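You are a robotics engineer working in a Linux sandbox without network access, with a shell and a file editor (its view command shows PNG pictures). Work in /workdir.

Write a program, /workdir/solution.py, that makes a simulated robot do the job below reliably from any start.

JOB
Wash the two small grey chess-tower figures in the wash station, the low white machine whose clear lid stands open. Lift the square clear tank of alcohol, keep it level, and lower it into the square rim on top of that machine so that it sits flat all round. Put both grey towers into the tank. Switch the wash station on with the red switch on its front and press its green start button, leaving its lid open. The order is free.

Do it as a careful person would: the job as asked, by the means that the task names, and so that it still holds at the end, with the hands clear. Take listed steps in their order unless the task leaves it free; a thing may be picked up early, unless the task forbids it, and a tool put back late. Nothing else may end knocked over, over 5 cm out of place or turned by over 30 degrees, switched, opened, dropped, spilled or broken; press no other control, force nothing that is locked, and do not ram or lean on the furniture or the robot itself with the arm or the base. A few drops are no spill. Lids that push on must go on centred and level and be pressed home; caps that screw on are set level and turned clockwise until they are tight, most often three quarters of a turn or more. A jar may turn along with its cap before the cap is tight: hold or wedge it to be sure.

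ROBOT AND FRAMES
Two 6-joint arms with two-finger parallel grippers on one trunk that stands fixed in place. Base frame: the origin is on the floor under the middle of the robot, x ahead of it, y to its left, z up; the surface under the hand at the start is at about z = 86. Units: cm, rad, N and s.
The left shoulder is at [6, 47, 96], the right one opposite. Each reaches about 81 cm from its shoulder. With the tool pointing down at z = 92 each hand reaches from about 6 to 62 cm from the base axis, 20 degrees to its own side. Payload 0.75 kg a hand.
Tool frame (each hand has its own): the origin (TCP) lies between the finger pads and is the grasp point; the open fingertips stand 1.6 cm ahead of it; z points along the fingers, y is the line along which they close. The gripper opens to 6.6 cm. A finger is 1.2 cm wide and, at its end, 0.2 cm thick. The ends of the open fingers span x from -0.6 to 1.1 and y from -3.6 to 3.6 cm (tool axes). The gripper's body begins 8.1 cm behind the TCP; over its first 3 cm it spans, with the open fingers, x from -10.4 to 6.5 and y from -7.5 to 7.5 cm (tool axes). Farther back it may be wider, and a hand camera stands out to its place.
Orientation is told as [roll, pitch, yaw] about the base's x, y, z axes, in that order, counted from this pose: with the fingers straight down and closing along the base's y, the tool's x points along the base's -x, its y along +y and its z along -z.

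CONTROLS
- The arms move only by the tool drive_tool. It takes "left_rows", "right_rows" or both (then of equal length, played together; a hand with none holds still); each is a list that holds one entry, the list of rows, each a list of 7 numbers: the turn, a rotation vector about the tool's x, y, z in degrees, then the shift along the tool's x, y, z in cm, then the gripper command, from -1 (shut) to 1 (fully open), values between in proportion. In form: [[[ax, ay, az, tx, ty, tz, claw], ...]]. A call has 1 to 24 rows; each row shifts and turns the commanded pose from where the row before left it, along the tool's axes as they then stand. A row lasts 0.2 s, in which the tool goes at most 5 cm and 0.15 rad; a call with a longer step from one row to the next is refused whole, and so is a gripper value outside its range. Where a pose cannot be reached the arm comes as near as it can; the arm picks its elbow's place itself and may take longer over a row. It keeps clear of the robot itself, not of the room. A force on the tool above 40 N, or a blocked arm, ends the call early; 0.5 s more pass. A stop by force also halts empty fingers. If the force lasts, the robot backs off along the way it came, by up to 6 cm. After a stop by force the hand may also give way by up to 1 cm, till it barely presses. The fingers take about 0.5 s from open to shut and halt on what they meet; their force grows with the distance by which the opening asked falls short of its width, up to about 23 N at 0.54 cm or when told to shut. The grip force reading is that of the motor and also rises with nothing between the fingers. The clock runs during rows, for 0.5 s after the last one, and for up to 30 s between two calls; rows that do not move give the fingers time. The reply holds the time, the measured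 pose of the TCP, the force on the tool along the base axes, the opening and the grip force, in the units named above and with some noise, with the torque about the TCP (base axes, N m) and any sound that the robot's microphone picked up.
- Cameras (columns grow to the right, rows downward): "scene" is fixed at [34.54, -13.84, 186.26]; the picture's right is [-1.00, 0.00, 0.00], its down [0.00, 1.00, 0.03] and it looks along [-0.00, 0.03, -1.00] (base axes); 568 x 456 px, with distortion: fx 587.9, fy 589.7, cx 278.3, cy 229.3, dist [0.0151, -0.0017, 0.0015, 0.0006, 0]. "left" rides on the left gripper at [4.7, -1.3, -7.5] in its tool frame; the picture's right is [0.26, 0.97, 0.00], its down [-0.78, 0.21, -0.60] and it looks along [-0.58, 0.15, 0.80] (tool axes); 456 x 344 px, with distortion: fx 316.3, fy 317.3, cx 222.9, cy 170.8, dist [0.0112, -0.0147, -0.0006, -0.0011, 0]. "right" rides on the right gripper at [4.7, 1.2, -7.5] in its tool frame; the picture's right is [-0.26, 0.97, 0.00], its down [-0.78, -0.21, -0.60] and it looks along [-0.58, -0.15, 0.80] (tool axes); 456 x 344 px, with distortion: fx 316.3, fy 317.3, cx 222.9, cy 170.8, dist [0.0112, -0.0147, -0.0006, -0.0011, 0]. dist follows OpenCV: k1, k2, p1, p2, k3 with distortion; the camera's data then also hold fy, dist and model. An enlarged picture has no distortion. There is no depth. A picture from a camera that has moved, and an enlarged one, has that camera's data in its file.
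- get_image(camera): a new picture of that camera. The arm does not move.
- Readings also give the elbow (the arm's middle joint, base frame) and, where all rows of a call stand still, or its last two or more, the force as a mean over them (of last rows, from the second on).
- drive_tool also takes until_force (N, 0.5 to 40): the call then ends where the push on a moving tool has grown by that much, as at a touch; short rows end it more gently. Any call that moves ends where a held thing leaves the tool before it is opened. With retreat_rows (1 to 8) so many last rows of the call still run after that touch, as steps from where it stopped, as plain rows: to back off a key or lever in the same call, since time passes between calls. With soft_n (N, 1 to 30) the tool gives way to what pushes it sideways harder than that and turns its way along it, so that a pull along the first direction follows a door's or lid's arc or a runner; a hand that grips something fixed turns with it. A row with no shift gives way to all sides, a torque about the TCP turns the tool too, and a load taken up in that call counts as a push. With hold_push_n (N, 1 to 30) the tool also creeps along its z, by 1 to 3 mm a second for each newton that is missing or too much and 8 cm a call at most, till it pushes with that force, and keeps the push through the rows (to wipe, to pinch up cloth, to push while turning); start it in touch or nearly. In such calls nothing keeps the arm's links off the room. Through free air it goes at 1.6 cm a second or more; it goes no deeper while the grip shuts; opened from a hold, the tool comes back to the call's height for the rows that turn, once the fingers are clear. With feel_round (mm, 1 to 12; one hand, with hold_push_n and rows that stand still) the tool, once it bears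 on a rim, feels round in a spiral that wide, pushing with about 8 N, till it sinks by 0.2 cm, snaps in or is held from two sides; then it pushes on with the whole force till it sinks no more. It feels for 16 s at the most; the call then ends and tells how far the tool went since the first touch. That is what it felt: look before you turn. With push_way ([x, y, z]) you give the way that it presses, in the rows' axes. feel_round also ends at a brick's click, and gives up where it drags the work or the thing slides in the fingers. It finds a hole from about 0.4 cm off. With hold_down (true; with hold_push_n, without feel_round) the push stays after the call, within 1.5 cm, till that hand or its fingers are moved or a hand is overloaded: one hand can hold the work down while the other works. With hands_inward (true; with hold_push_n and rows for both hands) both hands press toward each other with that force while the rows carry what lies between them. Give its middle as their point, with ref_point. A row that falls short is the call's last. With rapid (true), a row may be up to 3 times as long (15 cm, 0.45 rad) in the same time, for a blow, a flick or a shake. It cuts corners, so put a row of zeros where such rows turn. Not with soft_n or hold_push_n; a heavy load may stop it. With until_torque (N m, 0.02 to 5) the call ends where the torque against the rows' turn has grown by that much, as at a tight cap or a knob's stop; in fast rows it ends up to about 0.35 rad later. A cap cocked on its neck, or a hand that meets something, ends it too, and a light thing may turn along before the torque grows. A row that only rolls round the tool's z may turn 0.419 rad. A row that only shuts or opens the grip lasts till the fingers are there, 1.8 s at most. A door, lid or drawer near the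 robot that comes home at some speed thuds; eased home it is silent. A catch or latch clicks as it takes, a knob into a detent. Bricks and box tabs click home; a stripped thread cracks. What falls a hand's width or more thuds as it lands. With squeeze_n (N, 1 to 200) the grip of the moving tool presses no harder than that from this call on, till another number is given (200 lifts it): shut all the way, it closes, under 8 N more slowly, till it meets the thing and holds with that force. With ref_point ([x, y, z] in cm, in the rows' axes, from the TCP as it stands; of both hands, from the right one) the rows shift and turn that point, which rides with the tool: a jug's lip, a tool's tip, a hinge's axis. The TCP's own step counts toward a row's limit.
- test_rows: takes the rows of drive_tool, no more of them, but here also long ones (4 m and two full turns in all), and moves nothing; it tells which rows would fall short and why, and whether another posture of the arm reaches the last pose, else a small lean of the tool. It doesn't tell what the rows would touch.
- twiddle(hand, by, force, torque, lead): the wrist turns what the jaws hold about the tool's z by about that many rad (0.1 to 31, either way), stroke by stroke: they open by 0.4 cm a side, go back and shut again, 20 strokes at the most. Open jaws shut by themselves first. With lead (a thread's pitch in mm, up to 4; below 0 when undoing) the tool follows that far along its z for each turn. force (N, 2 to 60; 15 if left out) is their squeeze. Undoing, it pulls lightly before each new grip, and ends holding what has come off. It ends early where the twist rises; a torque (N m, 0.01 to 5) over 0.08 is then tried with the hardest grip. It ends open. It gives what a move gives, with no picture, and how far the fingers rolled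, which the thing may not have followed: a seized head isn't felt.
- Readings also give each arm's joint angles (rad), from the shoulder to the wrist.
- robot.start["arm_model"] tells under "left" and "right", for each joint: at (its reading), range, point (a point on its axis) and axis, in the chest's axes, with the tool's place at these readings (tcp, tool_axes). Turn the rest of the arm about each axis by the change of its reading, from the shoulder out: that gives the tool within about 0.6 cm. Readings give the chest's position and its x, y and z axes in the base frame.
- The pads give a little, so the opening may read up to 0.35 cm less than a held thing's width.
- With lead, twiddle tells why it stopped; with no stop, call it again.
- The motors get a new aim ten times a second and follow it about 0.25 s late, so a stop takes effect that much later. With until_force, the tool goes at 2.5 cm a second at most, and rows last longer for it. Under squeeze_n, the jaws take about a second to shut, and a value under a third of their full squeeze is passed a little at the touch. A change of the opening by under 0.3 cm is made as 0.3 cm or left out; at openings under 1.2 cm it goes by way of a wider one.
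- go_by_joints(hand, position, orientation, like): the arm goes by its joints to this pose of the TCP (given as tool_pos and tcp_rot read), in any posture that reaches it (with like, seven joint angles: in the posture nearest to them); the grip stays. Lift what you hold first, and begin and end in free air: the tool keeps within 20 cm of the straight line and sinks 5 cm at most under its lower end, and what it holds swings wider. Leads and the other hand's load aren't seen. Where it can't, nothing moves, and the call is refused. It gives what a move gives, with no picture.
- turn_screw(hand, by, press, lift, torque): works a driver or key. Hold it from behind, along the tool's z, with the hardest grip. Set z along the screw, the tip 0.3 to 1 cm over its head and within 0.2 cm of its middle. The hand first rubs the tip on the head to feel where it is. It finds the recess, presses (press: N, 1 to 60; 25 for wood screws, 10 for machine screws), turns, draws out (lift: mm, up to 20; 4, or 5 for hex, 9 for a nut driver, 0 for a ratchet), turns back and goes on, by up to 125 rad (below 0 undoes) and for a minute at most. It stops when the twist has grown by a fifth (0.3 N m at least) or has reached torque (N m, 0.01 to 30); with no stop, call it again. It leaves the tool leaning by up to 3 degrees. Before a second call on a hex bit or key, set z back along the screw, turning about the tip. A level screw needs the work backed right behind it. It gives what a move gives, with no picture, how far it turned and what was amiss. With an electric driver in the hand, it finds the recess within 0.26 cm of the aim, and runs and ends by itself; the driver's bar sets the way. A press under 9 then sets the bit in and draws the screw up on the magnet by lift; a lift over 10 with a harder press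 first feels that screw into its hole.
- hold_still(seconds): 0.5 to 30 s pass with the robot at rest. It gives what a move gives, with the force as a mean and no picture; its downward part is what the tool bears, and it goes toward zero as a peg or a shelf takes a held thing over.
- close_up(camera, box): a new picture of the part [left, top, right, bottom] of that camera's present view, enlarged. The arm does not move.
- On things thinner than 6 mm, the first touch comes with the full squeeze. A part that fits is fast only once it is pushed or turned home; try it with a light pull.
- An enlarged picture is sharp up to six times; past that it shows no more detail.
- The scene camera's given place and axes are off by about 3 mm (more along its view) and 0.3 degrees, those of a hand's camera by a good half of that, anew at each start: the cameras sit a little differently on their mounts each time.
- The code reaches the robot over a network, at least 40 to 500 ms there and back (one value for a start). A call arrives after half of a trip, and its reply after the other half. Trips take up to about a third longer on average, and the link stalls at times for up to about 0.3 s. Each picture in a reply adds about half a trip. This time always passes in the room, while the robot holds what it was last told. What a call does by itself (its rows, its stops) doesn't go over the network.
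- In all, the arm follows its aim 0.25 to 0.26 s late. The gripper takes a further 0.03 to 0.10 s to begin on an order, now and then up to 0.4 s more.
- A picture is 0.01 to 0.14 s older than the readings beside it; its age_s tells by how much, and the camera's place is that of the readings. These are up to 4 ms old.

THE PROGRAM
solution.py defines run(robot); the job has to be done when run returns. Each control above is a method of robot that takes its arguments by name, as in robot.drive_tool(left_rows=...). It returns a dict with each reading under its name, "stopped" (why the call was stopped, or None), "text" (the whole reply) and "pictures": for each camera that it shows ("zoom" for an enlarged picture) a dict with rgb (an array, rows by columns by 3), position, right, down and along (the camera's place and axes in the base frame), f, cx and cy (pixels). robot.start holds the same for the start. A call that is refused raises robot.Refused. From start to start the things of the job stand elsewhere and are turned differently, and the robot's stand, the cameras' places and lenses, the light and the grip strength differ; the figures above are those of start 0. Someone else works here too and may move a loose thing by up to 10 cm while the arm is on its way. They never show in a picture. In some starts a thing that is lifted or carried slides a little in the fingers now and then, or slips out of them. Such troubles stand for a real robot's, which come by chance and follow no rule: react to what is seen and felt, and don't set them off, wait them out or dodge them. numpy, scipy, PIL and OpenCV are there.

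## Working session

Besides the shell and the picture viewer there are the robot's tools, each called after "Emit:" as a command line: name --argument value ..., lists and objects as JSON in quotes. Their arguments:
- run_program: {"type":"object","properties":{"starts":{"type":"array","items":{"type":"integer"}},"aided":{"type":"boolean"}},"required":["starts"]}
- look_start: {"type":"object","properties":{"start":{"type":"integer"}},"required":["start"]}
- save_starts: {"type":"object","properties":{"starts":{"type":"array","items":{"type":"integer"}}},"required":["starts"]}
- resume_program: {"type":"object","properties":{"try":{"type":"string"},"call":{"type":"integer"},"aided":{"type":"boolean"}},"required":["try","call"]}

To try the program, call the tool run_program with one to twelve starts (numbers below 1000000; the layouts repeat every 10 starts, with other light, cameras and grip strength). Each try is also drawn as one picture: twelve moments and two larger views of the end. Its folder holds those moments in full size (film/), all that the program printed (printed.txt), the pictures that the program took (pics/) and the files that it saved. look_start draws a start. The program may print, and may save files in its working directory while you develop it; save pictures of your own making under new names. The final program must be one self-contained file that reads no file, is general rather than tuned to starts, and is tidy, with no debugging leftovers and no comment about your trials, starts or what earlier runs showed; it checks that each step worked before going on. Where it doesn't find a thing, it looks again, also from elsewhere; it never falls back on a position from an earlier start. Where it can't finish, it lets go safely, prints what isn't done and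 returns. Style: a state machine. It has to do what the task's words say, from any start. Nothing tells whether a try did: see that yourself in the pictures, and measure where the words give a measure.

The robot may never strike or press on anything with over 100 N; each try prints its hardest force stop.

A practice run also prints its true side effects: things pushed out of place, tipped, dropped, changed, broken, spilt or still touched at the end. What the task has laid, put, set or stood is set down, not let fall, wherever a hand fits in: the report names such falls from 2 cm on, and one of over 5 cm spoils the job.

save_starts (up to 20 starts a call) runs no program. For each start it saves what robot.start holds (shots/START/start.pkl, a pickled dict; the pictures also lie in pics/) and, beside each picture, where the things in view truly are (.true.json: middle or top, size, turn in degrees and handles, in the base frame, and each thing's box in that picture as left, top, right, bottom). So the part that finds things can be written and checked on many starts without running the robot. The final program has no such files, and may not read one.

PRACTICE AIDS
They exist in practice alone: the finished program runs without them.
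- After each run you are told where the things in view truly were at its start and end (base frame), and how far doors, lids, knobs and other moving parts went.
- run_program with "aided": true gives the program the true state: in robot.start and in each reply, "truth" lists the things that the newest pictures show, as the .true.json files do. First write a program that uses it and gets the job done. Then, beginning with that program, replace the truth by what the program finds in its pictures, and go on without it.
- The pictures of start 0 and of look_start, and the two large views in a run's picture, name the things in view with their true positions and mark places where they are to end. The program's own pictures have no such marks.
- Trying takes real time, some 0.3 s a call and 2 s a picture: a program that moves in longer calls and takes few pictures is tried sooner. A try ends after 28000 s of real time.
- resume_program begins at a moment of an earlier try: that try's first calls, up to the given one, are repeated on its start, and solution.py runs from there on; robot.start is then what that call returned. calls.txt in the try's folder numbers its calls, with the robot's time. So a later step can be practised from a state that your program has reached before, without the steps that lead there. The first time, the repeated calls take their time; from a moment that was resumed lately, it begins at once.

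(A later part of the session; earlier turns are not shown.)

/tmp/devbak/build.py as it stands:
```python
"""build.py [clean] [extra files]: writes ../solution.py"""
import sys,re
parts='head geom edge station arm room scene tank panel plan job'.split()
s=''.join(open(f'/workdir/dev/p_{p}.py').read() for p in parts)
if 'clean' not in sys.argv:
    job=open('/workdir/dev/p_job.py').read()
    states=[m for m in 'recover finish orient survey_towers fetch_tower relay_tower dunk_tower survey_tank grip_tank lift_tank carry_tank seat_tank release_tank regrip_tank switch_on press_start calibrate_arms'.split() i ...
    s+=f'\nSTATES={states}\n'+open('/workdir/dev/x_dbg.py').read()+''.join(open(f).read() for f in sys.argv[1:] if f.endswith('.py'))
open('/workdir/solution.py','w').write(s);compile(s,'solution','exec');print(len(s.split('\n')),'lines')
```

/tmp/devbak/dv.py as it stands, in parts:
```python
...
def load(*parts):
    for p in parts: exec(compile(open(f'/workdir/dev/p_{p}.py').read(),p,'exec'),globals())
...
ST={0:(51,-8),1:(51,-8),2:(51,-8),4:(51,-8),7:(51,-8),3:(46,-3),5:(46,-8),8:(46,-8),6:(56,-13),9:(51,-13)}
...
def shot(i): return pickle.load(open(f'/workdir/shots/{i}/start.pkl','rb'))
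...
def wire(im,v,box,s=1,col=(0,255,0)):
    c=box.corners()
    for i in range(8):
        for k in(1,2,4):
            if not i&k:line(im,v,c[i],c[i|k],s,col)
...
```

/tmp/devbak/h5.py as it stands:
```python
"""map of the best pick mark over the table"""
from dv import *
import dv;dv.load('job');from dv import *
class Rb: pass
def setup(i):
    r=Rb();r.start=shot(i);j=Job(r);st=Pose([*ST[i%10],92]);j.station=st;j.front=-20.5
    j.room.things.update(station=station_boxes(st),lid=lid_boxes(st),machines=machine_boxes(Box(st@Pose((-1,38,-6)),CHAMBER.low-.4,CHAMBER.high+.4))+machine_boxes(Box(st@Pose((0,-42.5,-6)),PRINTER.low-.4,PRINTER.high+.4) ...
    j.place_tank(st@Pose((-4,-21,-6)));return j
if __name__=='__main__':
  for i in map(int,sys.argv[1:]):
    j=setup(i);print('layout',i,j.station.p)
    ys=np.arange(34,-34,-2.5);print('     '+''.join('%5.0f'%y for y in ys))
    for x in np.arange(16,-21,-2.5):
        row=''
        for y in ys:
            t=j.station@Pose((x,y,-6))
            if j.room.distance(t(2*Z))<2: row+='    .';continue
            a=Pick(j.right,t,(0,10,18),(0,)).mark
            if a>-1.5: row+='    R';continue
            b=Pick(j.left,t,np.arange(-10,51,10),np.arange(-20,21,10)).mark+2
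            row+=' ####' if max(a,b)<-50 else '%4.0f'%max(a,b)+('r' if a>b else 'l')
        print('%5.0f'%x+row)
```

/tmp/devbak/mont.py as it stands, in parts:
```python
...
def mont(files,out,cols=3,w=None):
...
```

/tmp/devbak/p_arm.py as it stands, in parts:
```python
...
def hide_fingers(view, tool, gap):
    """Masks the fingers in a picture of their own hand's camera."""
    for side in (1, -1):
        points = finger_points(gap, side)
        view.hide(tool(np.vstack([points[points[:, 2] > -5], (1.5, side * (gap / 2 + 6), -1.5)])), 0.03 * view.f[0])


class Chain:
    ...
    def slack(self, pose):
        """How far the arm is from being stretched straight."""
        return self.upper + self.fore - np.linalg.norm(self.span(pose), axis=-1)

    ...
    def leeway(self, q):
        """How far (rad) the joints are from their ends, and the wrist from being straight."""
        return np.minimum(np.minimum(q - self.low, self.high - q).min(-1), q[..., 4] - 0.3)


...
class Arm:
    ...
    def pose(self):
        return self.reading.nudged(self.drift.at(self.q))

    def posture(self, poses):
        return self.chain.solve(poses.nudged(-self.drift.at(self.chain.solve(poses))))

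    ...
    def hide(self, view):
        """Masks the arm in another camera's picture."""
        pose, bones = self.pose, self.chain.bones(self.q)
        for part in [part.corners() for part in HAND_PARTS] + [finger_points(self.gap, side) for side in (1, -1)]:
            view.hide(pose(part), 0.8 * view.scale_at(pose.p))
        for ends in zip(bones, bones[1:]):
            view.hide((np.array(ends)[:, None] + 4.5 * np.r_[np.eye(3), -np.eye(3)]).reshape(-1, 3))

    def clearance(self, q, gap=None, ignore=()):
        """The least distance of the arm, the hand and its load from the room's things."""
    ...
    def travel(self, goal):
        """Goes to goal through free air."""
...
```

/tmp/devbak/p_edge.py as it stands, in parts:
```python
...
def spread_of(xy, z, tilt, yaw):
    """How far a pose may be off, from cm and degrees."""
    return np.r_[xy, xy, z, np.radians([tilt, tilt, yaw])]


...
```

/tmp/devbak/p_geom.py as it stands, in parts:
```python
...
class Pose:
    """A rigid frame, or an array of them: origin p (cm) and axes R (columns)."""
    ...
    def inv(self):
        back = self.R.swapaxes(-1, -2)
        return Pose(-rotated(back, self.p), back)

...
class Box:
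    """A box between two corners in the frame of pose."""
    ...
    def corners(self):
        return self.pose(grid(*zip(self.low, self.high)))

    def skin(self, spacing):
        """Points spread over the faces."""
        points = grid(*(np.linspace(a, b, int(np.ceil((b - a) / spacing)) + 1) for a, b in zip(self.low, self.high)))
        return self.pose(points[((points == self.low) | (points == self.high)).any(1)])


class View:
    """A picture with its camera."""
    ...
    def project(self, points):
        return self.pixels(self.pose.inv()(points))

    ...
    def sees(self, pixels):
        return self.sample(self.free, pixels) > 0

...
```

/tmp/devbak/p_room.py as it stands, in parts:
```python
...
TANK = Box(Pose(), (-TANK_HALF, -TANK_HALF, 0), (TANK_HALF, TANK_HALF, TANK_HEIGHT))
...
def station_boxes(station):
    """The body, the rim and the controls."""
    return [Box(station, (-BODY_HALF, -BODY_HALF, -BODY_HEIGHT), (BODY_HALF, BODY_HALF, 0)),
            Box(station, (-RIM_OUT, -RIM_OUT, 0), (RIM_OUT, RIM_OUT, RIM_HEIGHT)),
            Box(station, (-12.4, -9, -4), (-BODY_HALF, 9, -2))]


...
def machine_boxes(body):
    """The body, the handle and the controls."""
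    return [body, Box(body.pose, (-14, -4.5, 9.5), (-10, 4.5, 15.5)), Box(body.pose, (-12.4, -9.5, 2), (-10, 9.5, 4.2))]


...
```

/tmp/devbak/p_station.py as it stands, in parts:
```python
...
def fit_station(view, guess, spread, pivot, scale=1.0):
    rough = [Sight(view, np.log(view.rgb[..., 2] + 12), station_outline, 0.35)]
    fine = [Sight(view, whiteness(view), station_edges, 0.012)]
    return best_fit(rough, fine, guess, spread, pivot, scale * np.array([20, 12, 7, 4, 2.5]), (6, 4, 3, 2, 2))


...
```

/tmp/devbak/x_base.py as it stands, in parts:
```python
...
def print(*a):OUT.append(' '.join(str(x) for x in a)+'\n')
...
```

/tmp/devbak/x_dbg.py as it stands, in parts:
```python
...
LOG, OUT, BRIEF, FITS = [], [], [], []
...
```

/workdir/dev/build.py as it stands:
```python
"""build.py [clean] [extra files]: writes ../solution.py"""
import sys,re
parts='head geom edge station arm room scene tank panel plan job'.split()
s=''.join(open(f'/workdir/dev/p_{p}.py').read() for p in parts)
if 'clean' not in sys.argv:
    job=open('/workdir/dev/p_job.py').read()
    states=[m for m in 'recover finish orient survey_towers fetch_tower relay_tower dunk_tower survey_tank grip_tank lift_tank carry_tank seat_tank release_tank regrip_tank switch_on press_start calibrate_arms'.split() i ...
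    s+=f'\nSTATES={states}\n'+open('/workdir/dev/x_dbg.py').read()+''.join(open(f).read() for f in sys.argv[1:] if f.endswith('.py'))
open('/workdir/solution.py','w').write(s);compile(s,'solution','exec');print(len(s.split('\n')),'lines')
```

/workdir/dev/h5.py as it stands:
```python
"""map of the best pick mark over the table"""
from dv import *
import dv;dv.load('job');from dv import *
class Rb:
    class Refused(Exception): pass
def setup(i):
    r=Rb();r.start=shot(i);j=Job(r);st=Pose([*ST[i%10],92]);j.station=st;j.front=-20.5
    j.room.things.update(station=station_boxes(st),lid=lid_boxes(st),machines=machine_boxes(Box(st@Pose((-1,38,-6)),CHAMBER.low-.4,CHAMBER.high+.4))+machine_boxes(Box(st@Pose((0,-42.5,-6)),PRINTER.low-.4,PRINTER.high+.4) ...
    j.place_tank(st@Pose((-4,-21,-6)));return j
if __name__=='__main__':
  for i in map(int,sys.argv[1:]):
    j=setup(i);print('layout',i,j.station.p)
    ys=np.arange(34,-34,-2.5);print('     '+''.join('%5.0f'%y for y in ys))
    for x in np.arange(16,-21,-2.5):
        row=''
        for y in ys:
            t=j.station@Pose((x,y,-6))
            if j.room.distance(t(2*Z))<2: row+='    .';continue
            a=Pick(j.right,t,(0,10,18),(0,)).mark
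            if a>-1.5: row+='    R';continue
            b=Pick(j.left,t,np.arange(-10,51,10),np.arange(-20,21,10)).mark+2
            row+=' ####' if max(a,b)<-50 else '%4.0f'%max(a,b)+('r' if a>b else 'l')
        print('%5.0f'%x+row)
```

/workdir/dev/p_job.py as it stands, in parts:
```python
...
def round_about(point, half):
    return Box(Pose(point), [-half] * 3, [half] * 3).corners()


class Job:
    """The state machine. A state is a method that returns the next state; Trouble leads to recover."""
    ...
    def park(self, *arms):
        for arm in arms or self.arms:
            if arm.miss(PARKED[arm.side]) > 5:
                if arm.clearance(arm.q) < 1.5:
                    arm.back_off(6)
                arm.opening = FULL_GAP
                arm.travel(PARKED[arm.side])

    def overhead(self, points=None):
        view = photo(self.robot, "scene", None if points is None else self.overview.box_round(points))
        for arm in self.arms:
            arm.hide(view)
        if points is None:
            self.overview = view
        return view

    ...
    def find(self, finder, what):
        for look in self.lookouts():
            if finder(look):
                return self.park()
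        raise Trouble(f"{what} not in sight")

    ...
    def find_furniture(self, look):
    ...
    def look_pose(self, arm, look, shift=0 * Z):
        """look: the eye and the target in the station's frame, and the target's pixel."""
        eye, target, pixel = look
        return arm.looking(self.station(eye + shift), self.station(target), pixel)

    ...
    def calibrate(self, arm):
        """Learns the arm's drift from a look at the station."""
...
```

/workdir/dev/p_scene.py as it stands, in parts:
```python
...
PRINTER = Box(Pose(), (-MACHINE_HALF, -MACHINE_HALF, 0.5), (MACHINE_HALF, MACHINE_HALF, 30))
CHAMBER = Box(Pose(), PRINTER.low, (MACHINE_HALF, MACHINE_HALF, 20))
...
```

Emit:
save_starts --starts '[140,141,142,143,144,145,146,147,148,149,150,151,152,153,154,155,156,157,158,159]'

```text
shots/140: start.pkl, pics/000_scene.true.json, pics/000_right.true.json, pics/000_left.true.json
shots/141: start.pkl, pics/000_scene.true.json, pics/000_right.true.json, pics/000_left.true.json
shots/142: start.pkl, pics/000_scene.true.json, pics/000_right.true.json, pics/000_left.true.json
shots/143: start.pkl, pics/000_scene.true.json, pics/000_right.true.json, pics/000_left.true.json
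shots/144: start.pkl, pics/000_scene.true.json, pics/000_right.true.json, pics/000_left.true.json
shots/145: start.pkl, pics/000_scene.true.json, pics/000_right.true.json, pics/000_left.true.json
shots/146: start.pkl, pics/000_scene.true.json, pics/000_right.true.json, pics/000_left.true.json
shots/147: start.pkl, pics/000_scene.true.json, pics/000_right.true.json, pics/000_left.true.json
shots/148: start.pkl, pics/000_scene.true.json, pics/000_right.true.json, pics/000_left.true.json
shots/149: start.pkl, pics/000_scene.true.json, pics/000_right.true.json, pics/000_left.true.json
shots/150: start.pkl, pics/000_scene.true.json, pics/000_right.true.json, pics/000_left.true.json
shots/151: start.pkl, pics/000_scene.true.json, pics/000_right.true.json, pics/000_left.true.json
shots/152: start.pkl, pics/000_scene.true.json, pics/000_right.true.json, pics/000_left.true.json
shots/153: start.pkl, pics/000_scene.true.json, pics/000_right.true.json, pics/000_left.true.json
shots/154: start.pkl, pics/000_scene.true.json, pics/000_right.true.json, pics/000_left.true.json
shots/155: start.pkl, pics/000_scene.true.json, pics/000_right.true.json, pics/000_left.true.json
shots/156: start.pkl, pics/000_scene.true.json, pics/000_right.true.json, pics/000_left.true.json
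shots/157: start.pkl, pics/000_scene.true.json, pics/000_right.true.json, pics/000_left.true.json
shots/158: start.pkl, pics/000_scene.true.json, pics/000_right.true.json, pics/000_left.true.json
shots/159: start.pkl, pics/000_scene.true.json, pics/000_right.true.json, pics/000_left.true.json
```

```bash
cd /workdir/dev; python - <<'E'
import json
d=json.load(open('/workdir/shots/105/pics/000_scene.true.json'))
for t in (d if isinstance(d,list) else d.get('things',d)): print(str(t)[:260])
E
```

```text
{'name': 'wash tank', 'centre': [42.0, -29.0, 91.0], 'size': [13.0, 13.0, 10.0], 'yaw': -180.0, 'tilt': 0, 'foot_top_z': [86.0, 96.0], 'box': [197, 315, 285, 405]}
{'name': 'wash station tank seat', 'top': [46.0, -8.0, 92.0], 'size': [1.2, 1.2], 'yaw': -90.0}
{'name': 'sticky tower figure', 'centre': [32.1, 10.8, 88.6], 'size': [3.4, 3.2, 5.3], 'yaw': 142.0, 'tilt': 0, 'foot_top_z': [86.0, 91.3], 'box': [321, 192, 336, 211]}
{'name': 'washed tower figure', 'centre': [50.3, 10.4, 88.6], 'size': [3.4, 3.2, 5.3], 'yaw': -18.0, 'tilt': 0, 'foot_top_z': [86.0, 91.3], 'box': [379, 246, 397, 264]}
{'name': 'wash station power switch', 'centre': [34.4, 0.4, 89.1], 'handles': [[34.2, 0.4, 89.1]], 'moves': 'slides', 'axis': [0.0, -1.0, 0.0], 'now': 0.0, 'shut_open': [0.0, 1.4], 'box': [304, 236, 310, 242]}
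{'name': 'wash station start button', 'centre': [34.8, -15.9, 89.1], 'handles': [[34.5, -15.9, 89.1]], 'moves': 'slides', 'axis': [1.0, 0.0, 0.0], 'now': -0.0, 'shut_open': [0.0, 0.3], 'box': [255, 289, 263, 296]}
{'name': 'uv chamber start button', 'centre': [34.1, 21.6, 89.1], 'handles': [[33.8, 21.6, 89.1]], 'moves': 'slides', 'axis': [1.0, 0.0, 0.0], 'now': -0.0, 'shut_open': [0.0, 0.3]}
{'name': 'uv chamber lid', 'centre': [44.8, 30.0, 101.7], 'handles': [[32.6, 30.0, 97.0]], 'moves': 'turns', 'axis': [0.0, 1.0, 0.0], 'pivot': [55.0, 30.0, 92.4], 'now': -0.0, 'shut_open': [0.0, 92.0], 'box': [367, 83, 515, 233]}
{'name': 'resin printer power switch', 'centre': [34.1, -42.1, 89.1], 'handles': [[33.9, -42.1, 89.1]], 'moves': 'slides', 'axis': [0.0, -1.0, 0.0], 'now': 0.0, 'shut_open': [0.0, 1.4]}
{'name': 'wash station', 'centre': [46.0, -8.0, 89.6], 'size': [21.0, 21.5, 7.2], 'yaw': -90.0, 'tilt': 0, 'foot_top_z': [86.0, 93.2], 'box': [255, 234, 389, 369]}
{'name': 'resin printer lid', 'centre': [45.9, -50.5, 108.3], 'handles': [[33.1, -50.5, 100.0]], 'moves': 'turns', 'axis': [0.0, 1.0, 0.0], 'pivot': [56.5, -50.5, 95.4], 'now': -0.0, 'shut_open': [0.0, 92.0], 'box': [80, 381, 251, 463]}
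{'name': 'uv chamber', 'centre': [45.0, 30.0, 96.0], 'size': [22.0, 21.0, 20.0], 'yaw': -90.0, 'tilt': 0, 'foot_top_z': [86.0, 106.0], 'box': [360, 167, 493, 243]}
{'name': 'wash station lid', 'centre': [63.8, -8.0, 102.9], 'handles': [[61.9, -8.0, 115.6]], 'moves': 'turns', 'axis': [0.0, 1.0, 0.0], 'pivot': [56.5, -8.0, 92.4], 'now': 92.0, 'shut_open': [0.0, 92.0], 'box': [331, 286, 456, 404]}
{'name': 'resin printer', 'centre': [46.0, -55.0, 101.0], 'size': [30.0, 22.0, 30.0], 'yaw': -90.0, 'tilt': 0, 'foot_top_z': [86.0, 116.0], 'box': [174, 379, 257, 462]}
```

```bash
cd /workdir/dev; cat > l2.py <<'E'
"""overhead pipeline on saved starts: how much of each machine is in the picture, and the estimate's error"""
from h5 import *
ids=[int(a) for a in sys.argv[1:]] or list(range(20))+list(range(100,160))
for i in ids:
    r=Rb();r.start=shot(i);j=Job(r);v=j.overview;st=Pose([*ST[i%10],92])
    seen=[]
    for c,sh in (((-1,38,-6),CHAMBER),((0,-42.5,-6),PRINTER)):
        seen.append(v.sees(v.project((st@Pose(c))(sh.skin(2)))).mean())
    marg=lambda P:np.minimum(v.project(P),v.size-v.project(P)).min()
    tank=marg((st@Pose((-4,-21,-6)))(TANK.corners()));stm=marg(station_boxes(st)[0].corners())
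    for a in j.arms:a.hide(v)
    ok=j.find_furniture(lambda:v)
    ms=j.room.things.get('machines',[])[::3] if ok else []
    e=[(j.station.inv()(m.pose.p)[:2]-((-1,38) if m.pose.p[1]>j.station.p[1] else (0,-42.5)),round(m.high[2])) for m in ms]
    print(i,'in view %.2f %.2f'%tuple(seen),'margins tank %.0f station %.0f'%(tank,stm),ok and (j.station.p-st.p)[:2],j.front,e,flush=True)
E
python l2.py 2>&1 | sed 's/array//g; s/np.float64//g' > /tmp/l2.txt; sort -k5 -n /tmp/l2.txt | cut -c1-170 | head -32; echo; sort -k4 -n /tmp/l2.txt | cut -c1-170 | head -10; echo;  sort -k8 -n /tmp/l2.txt | cut -c1-70 | head -6
```

```text
148 in view 1.00 0.07 margins tank -4 station 63 [ 0.22 -0.54] -20.5 [(([0.8, 1. ]), 20)]
153 in view 0.89 0.15 margins tank -12 station 18 [-0.43 -0.64] -20.5 [(([ 0.55, -2.25]), 20), (([-0.45, -0.25]), 30)]
118 in view 0.98 0.20 margins tank -2 station 26 [-0.34 -0.06] -20.5 [(([ 0.8 , -0.75]), 20), (([-0.2, -0. ]), 30)]
134 in view 1.00 0.21 margins tank 28 station 88 [-0.06 -0.73] -20.5 [(([0.55, 0.5 ]), 20), (([ 0.05, -0.  ]), 30)]
4 in view 0.98 0.24 margins tank 46 station 125 [-0.47 -1.27] -20.5 [(([ 0.05, -1.  ]), 20), (([-0.45,  0.  ]), 30)]
0 in view 0.30 0.28 margins tank 68 station 108 [ 0.2  -0.04] -20.5 [(([ 0.3 , -0.75]), 20), (([-0.45,  0.25]), 30)]
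144 in view 0.64 0.33 margins tank 14 station 8 [-0.74 -0.28] -20.5 [(([ 0.8 , -0.75]), 20), (([-0.2,  0. ]), 30)]
3 in view 0.62 0.37 margins tank 12 station 10 [-0.29 -0.51] -20.5 [(([ 0.55, -1.75]), 20), (([-0.2 , -0.25]), 30)]
103 in view 1.00 0.38 margins tank 42 station 83 [ 0.28 -0.61] -20.5 [(([0.55, 0.75]), 20), (([-0.2 , -0.25]), 30)]
143 in view 1.00 0.38 margins tank 40 station 81 [-0.64  0.51] -21.0 [(([0.8 , 1.25]), 20), (([ 0.05, -0.  ]), 30)]
133 in view 0.58 0.39 margins tank 18 station 10 [-0.12 -0.25] -20.5 [(([ 0.8 , -1.75]), 20), (([ 0.05, -0.25]), 30)]
113 in view 0.65 0.42 margins tank 84 station 112 [-0.21 -0.54] -21.0 [(([-0.7 , -2.25]), 20), (([-0.2, -0. ]), 30)]
152 in view 0.28 0.42 margins tank 69 station -27 [-0.26 -0.14] -20.5 [(([ 0.3, -1. ]), 20), (([0.8, 0.5]), 30)]
120 in view 0.23 0.43 margins tank 84 station 110 [-0.39 -0.14] -20.5 [(([ 1.05, -0.75]), 20), (([-0.2, -0. ]), 30)]
12 in view 1.00 0.46 margins tank 42 station 69 [-0.12 -0.67] -20.5 [(([ 0.8 , -0.75]), 20), (([ 0.05, -0.25]), 30)]
9 in view 0.80 0.46 margins tank 74 station 72 [ 0.87 -0.55] -20.5 [(([ 0.8, -0.5]), 20), (([0.05, 0.25]), 30)]
105 in view 1.00 0.47 margins tank 50 station 86 [0.28 0.25] -20.5 [(([0.55, 0.5 ]), 20), (([ 0.05, -0.  ]), 30)]
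124 in view 0.45 0.47 margins tank 59 station 5 [-0.12  0.3 ] -20.5 [(([ 0.55, -1.25]), 20), (([0.05, 0.25]), 30)]
13 in view 0.26 0.47 margins tank 73 station -26 [-0.56 -0.19] -20.5 [(([ 0.55, -1.75]), 20), (([0.8 , 0.25]), 30)]
142 in view 0.18 0.48 margins tank 92 station 101 [0.24 0.1 ] -20.5 [(([ 0.8 , -0.75]), 20), (([-0.2,  0. ]), 30)]
101 in view 0.28 0.49 margins tank 93 station 92 [0.48 0.65] -20.5 [(([0.05, 0.25]), 30)]
114 in view 1.00 0.49 margins tank 68 station 57 [ 0.19 -0.37] -20.5 [(([0.3, 0.5]), 20), (([0.55, 0.25]), 30)]
116 in view 0.63 0.54 margins tank 93 station 104 [0.01 0.68] -21.0 [(([ 0.8 , -0.25]), 20), (([ 0.55, -0.  ]), 30)]
130 in view 0.09 0.55 margins tank 82 station -17 [-0.46  0.17] -20.5 [(([-0.2,  0.5]), 30)]
121 in view 0.41 0.57 margins tank 103 station 17 [ 0.02 -0.17] -20.5 [(([ 0.05, -0.5 ]), 20), (([0.8 , 0.25]), 30)]
125 in view 1.00 0.57 margins tank 55 station 79 [0.19 0.18] -20.5 [(([0.8, 0.5]), 20), (([ 0.05, -0.  ]), 30)]
110 in view 0.39 0.60 margins tank 104 station -1 [-0.55 -0.08] -20.5 [(([ 0.55, -0.5 ]), 20), (([-0.2 ,  0.25]), 30)]
7 in view 0.14 0.60 margins tank 87 station 5 [-0.63 -0.2 ] -20.5 [(([ 0.55, -0.75]), 20), (([0.05, 0.5 ]), 30)]
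139 in view 0.57 0.61 margins tank 111 station 30 [ 0.16 -0.36] -20.5 [(([ 0.05, -0.5 ]), 20), (([-0.2, -0. ]), 30)]
151 in view 0.55 0.61 margins tank 84 station 75 [-0.09  0.21] -20.5 [(([ 0.55, -0.5 ]), 20), (([0.3, 0.5]), 30)]
115 in view 1.00 0.64 margins tank 88 station 95 [-0.37 -0.41] -20.5 [(([ 0.3, -0. ]), 20), (([0.3, 0. ]), 30)]
138 in view 1.00 0.64 margins tank 88 station 108 [ 0.16 -0.12] -20.5 [(([0.55, 0.  ]), 20), (([0.55, 0.  ]), 30)]

123 in view 0.09 0.90 margins tank 107 station 61 [0.27 1.05] -20.5 [(([ 0.05, -1.  ]), 30)]
130 in view 0.09 0.55 margins tank 82 station -17 [-0.46  0.17] -20.5 [(([-0.2,  0.5]), 30)]
104 in view 0.12 0.92 margins tank 152 station 87 [0.4  0.22] -21.0 [(([0.05, 0.  ]), 20), (([1.05, 0.25]), 30)]
7 in view 0.14 0.60 margins tank 87 station 5 [-0.63 -0.2 ] -20.5 [(([ 0.55, -0.75]), 20), (([0.05, 0.5 ]), 30)]
140 in view 0.18 0.96 margins tank 110 station 63 [0.39 0.1 ] -20.5 [(([  0.55, -11.75]), 20), (([ 0.3, -0.5]), 30)]
142 in view 0.18 0.48 margins tank 92 station 101 [0.24 0.1 ] -20.5 [(([ 0.8 , -0.75]), 20), (([-0.2,  0. ]), 30)]
106 in view 0.20 0.99 margins tank 152 station 89 [ 0.32 -0.42] -20.5 [(([-0.2 , -0.25]), 20), (([ 0.3, -3. ]), 30)]
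120 in view 0.23 0.43 margins tank 84 station 110 [-0.39 -0.14] -20.5 [(([ 1.05, -0.75]), 20), (([-0.2, -0. ]), 30)]
135 in view 0.24 0.89 margins tank 128 station 94 [ 0.95 -0.1 ] -20.5 [(([ 0.8 , -0.25]), 20), (([ 0.05, -0.75]), 30)]
129 in view 0.26 0.96 margins tank 114 station 78 [-0.01  0.02] -20.5 [(([ 0.55, -0.25]), 20), (([ 0.05, -0.75]), 30)]

153 in view 0.89 0.15 margins tank -12 station 18 [-0.43 -0.64] -20.5 
148 in view 1.00 0.07 margins tank -4 station 63 [ 0.22 -0.54] -20.5 [
118 in view 0.98 0.20 margins tank -2 station 26 [-0.34 -0.06] -20.5 [
3 in view 0.62 0.37 margins tank 12 station 10 [-0.29 -0.51] -20.5 [((
144 in view 0.64 0.33 margins tank 14 station 8 [-0.74 -0.28] -20.5 [(
133 in view 0.58 0.39 margins tank 18 station 10 [-0.12 -0.25] -20.5 [
```

```bash
cd /workdir/dev; mkdir -p old/ctx10; cp p_*.py x_*.py old/ctx10/
cat > l3.py <<'E'

SIDE_LOOKS = {"left": ((-25, 20, 30), (-10, 20, -6), (215, 60)), "right": ((-25, -22, 30), (-10, -22, -6), (235, 60))}
def main(robot):
    j = Job(robot)
    j.find(j.find_furniture, 'station')
    st = j.station
    j.room.things["machines"] = machine_boxes(Box(st@Pose((-1,38,-6)),CHAMBER.low-.4,CHAMBER.high+.4))+machine_boxes(Box(st@Pose((0,-42.5,-6)),PRINTER.low-.4,PRINTER.high+.4))
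    for c in ((-1,38,4),(0,-42.5,6)): j.overhead(round_about(st(c),13))
    for arm in j.arms:
        j.calibrate(arm)
        arm.travel(j.look_pose(arm, SIDE_LOOKS[arm.side]))
        v = arm.look()
        LOG[-1]['meta'] = dict(station=(st.p, st.R), pose=(arm.pose.p, arm.pose.R), cam=(v.pose.p, v.pose.R), free=v.free, front=j.front)
        fit_station(v, st, spread_of(0.4, 0.4, 1.5, 1.5), arm.pose.p)
        j.park(arm)
E
cat > /tmp/t.py <<'E'
import sys;sys.path.insert(0,'/workdir/dev')
from h5 import *
for i in (0,3,5,6,9):
    j=setup(i)
    for a,look in ((j.left,((-25, 20, 30), (-10, 20, -6), (215, 60))),(j.right,((-25, -22, 30), (-10, -22, -6), (235, 60)))):
        P=j.look_pose(a,look);q=a.posture(P)
        print(i,a.side,P.p,P.R[:,2],'slack %.1f lee %.2f clear %.1f'%(a.chain.slack(P),a.chain.leeway(q),a.clearance(q,ignore=['table'])),q)
E
python /tmp/t.py
```

```text
0 left [ 31.56  12.85 114.96] [ 0.09 -0.05 -0.99] slack 4.4 lee 0.35 clear 10.2 [ 0.95  0.24  0.96 -0.05  1.85  0.91]
0 right [ 31.46 -30.95 114.85] [ 0.09  0.04 -1.  ] slack 12.7 lee 0.45 clear 8.4 [ 0.57 -0.22  1.51 -0.02  1.75  0.55]
3 left [ 26.51  17.61 114.92] [ 0.09 -0.05 -0.99] slack 9.1 lee 0.43 clear 10.3 [ 0.99 -0.03  1.3  -0.05  1.77  0.96]
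3 right [ 26.29 -25.92 114.86] [ 0.09  0.04 -1.  ] slack 13.1 lee 0.44 clear 8.6 [ 0.83 -0.24  1.54 -0.04  1.76  0.81]
5 left [ 26.27  12.69 114.91] [ 0.09 -0.05 -0.99] slack 6.3 lee 0.39 clear 10.4 [ 1.07  0.12  1.12 -0.06  1.81  1.03]
5 right [ 26.35 -30.78 114.83] [ 0.09  0.04 -1.  ] slack 15.0 lee 0.44 clear 8.6 [ 0.69 -0.35  1.63 -0.03  1.76  0.67]
6 left [ 36.37   7.92 114.88] [ 0.09 -0.05 -0.99] slack -0.7 lee 0.04 clear 10.1 [ 0.93  0.69  0.2  -0.05  2.16  0.88]
6 right [ 36.48 -35.87 114.86] [ 0.09  0.04 -0.99] slack 11.3 lee 0.45 clear 8.4 [ 0.35 -0.14  1.44  0.01  1.75  0.33]
9 left [ 31.4    7.95 114.92] [ 0.09 -0.05 -0.99] slack 1.4 lee 0.22 clear 10.2 [ 1.02  0.45  0.63 -0.06  1.98  0.97]
9 right [ 31.47 -35.89 114.84] [ 0.09  0.04 -1.  ] slack 14.0 lee 0.45 clear 8.4 [ 0.41 -0.29  1.58 -0.    1.75  0.4 ]
```

```bash
cd /workdir/dev; cat > /tmp/t.py <<'E'
import sys;sys.path.insert(0,'/workdir/dev')
from h5 import *
LL=((-28, 25, 23), (-10, 20, -6), (215, 60));RR=((-27, -22, 25), (-10, -22, -6), (235, 60))
for i in (0,3,5,6,9):
    j=setup(i)
    for a,look in ((j.left,LL),(j.right,RR)):
        P=j.look_pose(a,look);q=a.posture(P)
        print(i,a.side,P.p,P.R[:,2],'slack %.1f lee %.2f clear %.1f'%(a.chain.slack(P),a.chain.leeway(q),a.clearance(q,ignore=['table'])),q)
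ims=[]
for a,look in ((j.left,LL),(j.right,RR)):
    P=j.look_pose(a,look);v=View(j.robot.start['pictures'][a.side]);v.pose=P@a.camera.pose;v.rgb[:]=200;hide_fingers(v,P,6.6)
    im=np.uint8(v.rgb*np.where(v.free,1,.4)[...,None])
    for n in('station','machines','tank'):
        for b in j.room.things[n][::3 if n=='machines' else 1]:wire(im,v,b,1,(0,0,200))
    ims.append(im)
mont(ims,'/workdir/dev/m.png',2,456)
E
python /tmp/t.py
```

```text
0 left [ 29.7   16.02 109.05] [ 0.24 -0.12 -0.96] slack 13.6 lee 0.80 clear 7.7 [ 0.99 -0.06  1.56 -0.14  1.4   0.7 ]
0 right [ 30.19 -30.95 110.47] [ 0.2   0.04 -0.98] slack 18.1 lee 0.68 clear 7.5 [ 0.65 -0.34  1.78 -0.09  1.52  0.63]
3 left [ 24.59  20.8  109.  ] [ 0.24 -0.12 -0.96] slack 18.3 lee 0.80 clear 7.8 [ 1.05 -0.28  1.79 -0.15  1.4   0.76]
3 right [ 25.02 -25.92 110.47] [ 0.2   0.04 -0.98] slack 18.2 lee 0.65 clear 7.5 [ 0.93 -0.34  1.79 -0.13  1.55  0.9 ]
5 left [ 24.39  15.94 108.96] [ 0.24 -0.12 -0.96] slack 15.5 lee 0.79 clear 8.0 [ 1.13 -0.14  1.66 -0.17  1.41  0.85]
5 right [ 25.08 -30.78 110.44] [ 0.2   0.04 -0.98] slack 20.3 lee 0.65 clear 7.6 [ 0.79 -0.46  1.88 -0.11  1.55  0.77]
6 left [ 34.55  11.14 108.94] [ 0.24 -0.12 -0.96] slack 8.5 lee 0.75 clear 7.9 [ 0.95  0.18  1.27 -0.13  1.45  0.66]
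6 right [ 35.21 -35.87 110.49] [ 0.2   0.04 -0.98] slack 16.9 lee 0.71 clear 7.5 [ 0.39 -0.28  1.73 -0.04  1.49  0.37]
9 left [ 29.58  11.16 108.98] [ 0.24 -0.12 -0.96] slack 10.5 lee 0.76 clear 7.8 [ 1.06  0.08  1.39 -0.15  1.44  0.77]
9 right [ 30.2  -35.89 110.47] [ 0.2   0.04 -0.98] slack 19.6 lee 0.68 clear 7.5 [ 0.47 -0.42  1.85 -0.05  1.52  0.45]
```

View /workdir/dev/m.png

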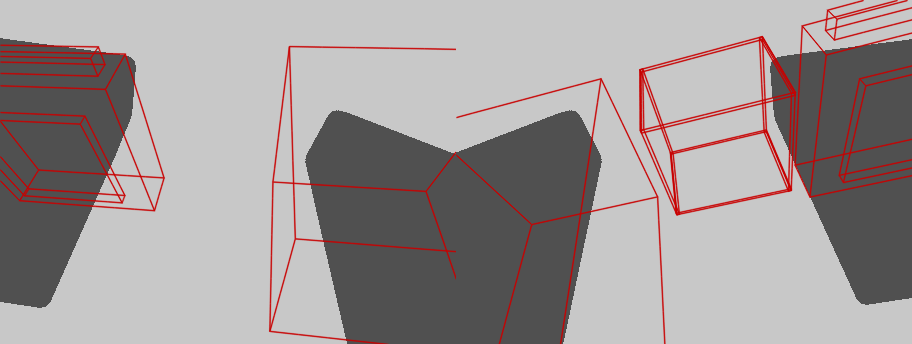

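```bash
cd /workdir/dev; sed -i 's/^SIDE_LOOKS = .*/SIDE_LOOKS = {"left": ((-28, 25, 25), (-10, 20, -6), (228, 50)), "right": ((-27, -22, 26), (-10, -22, -6), (218, 50))}/' l3.py; python build.py l3.py
```

```text
1908 lines
```

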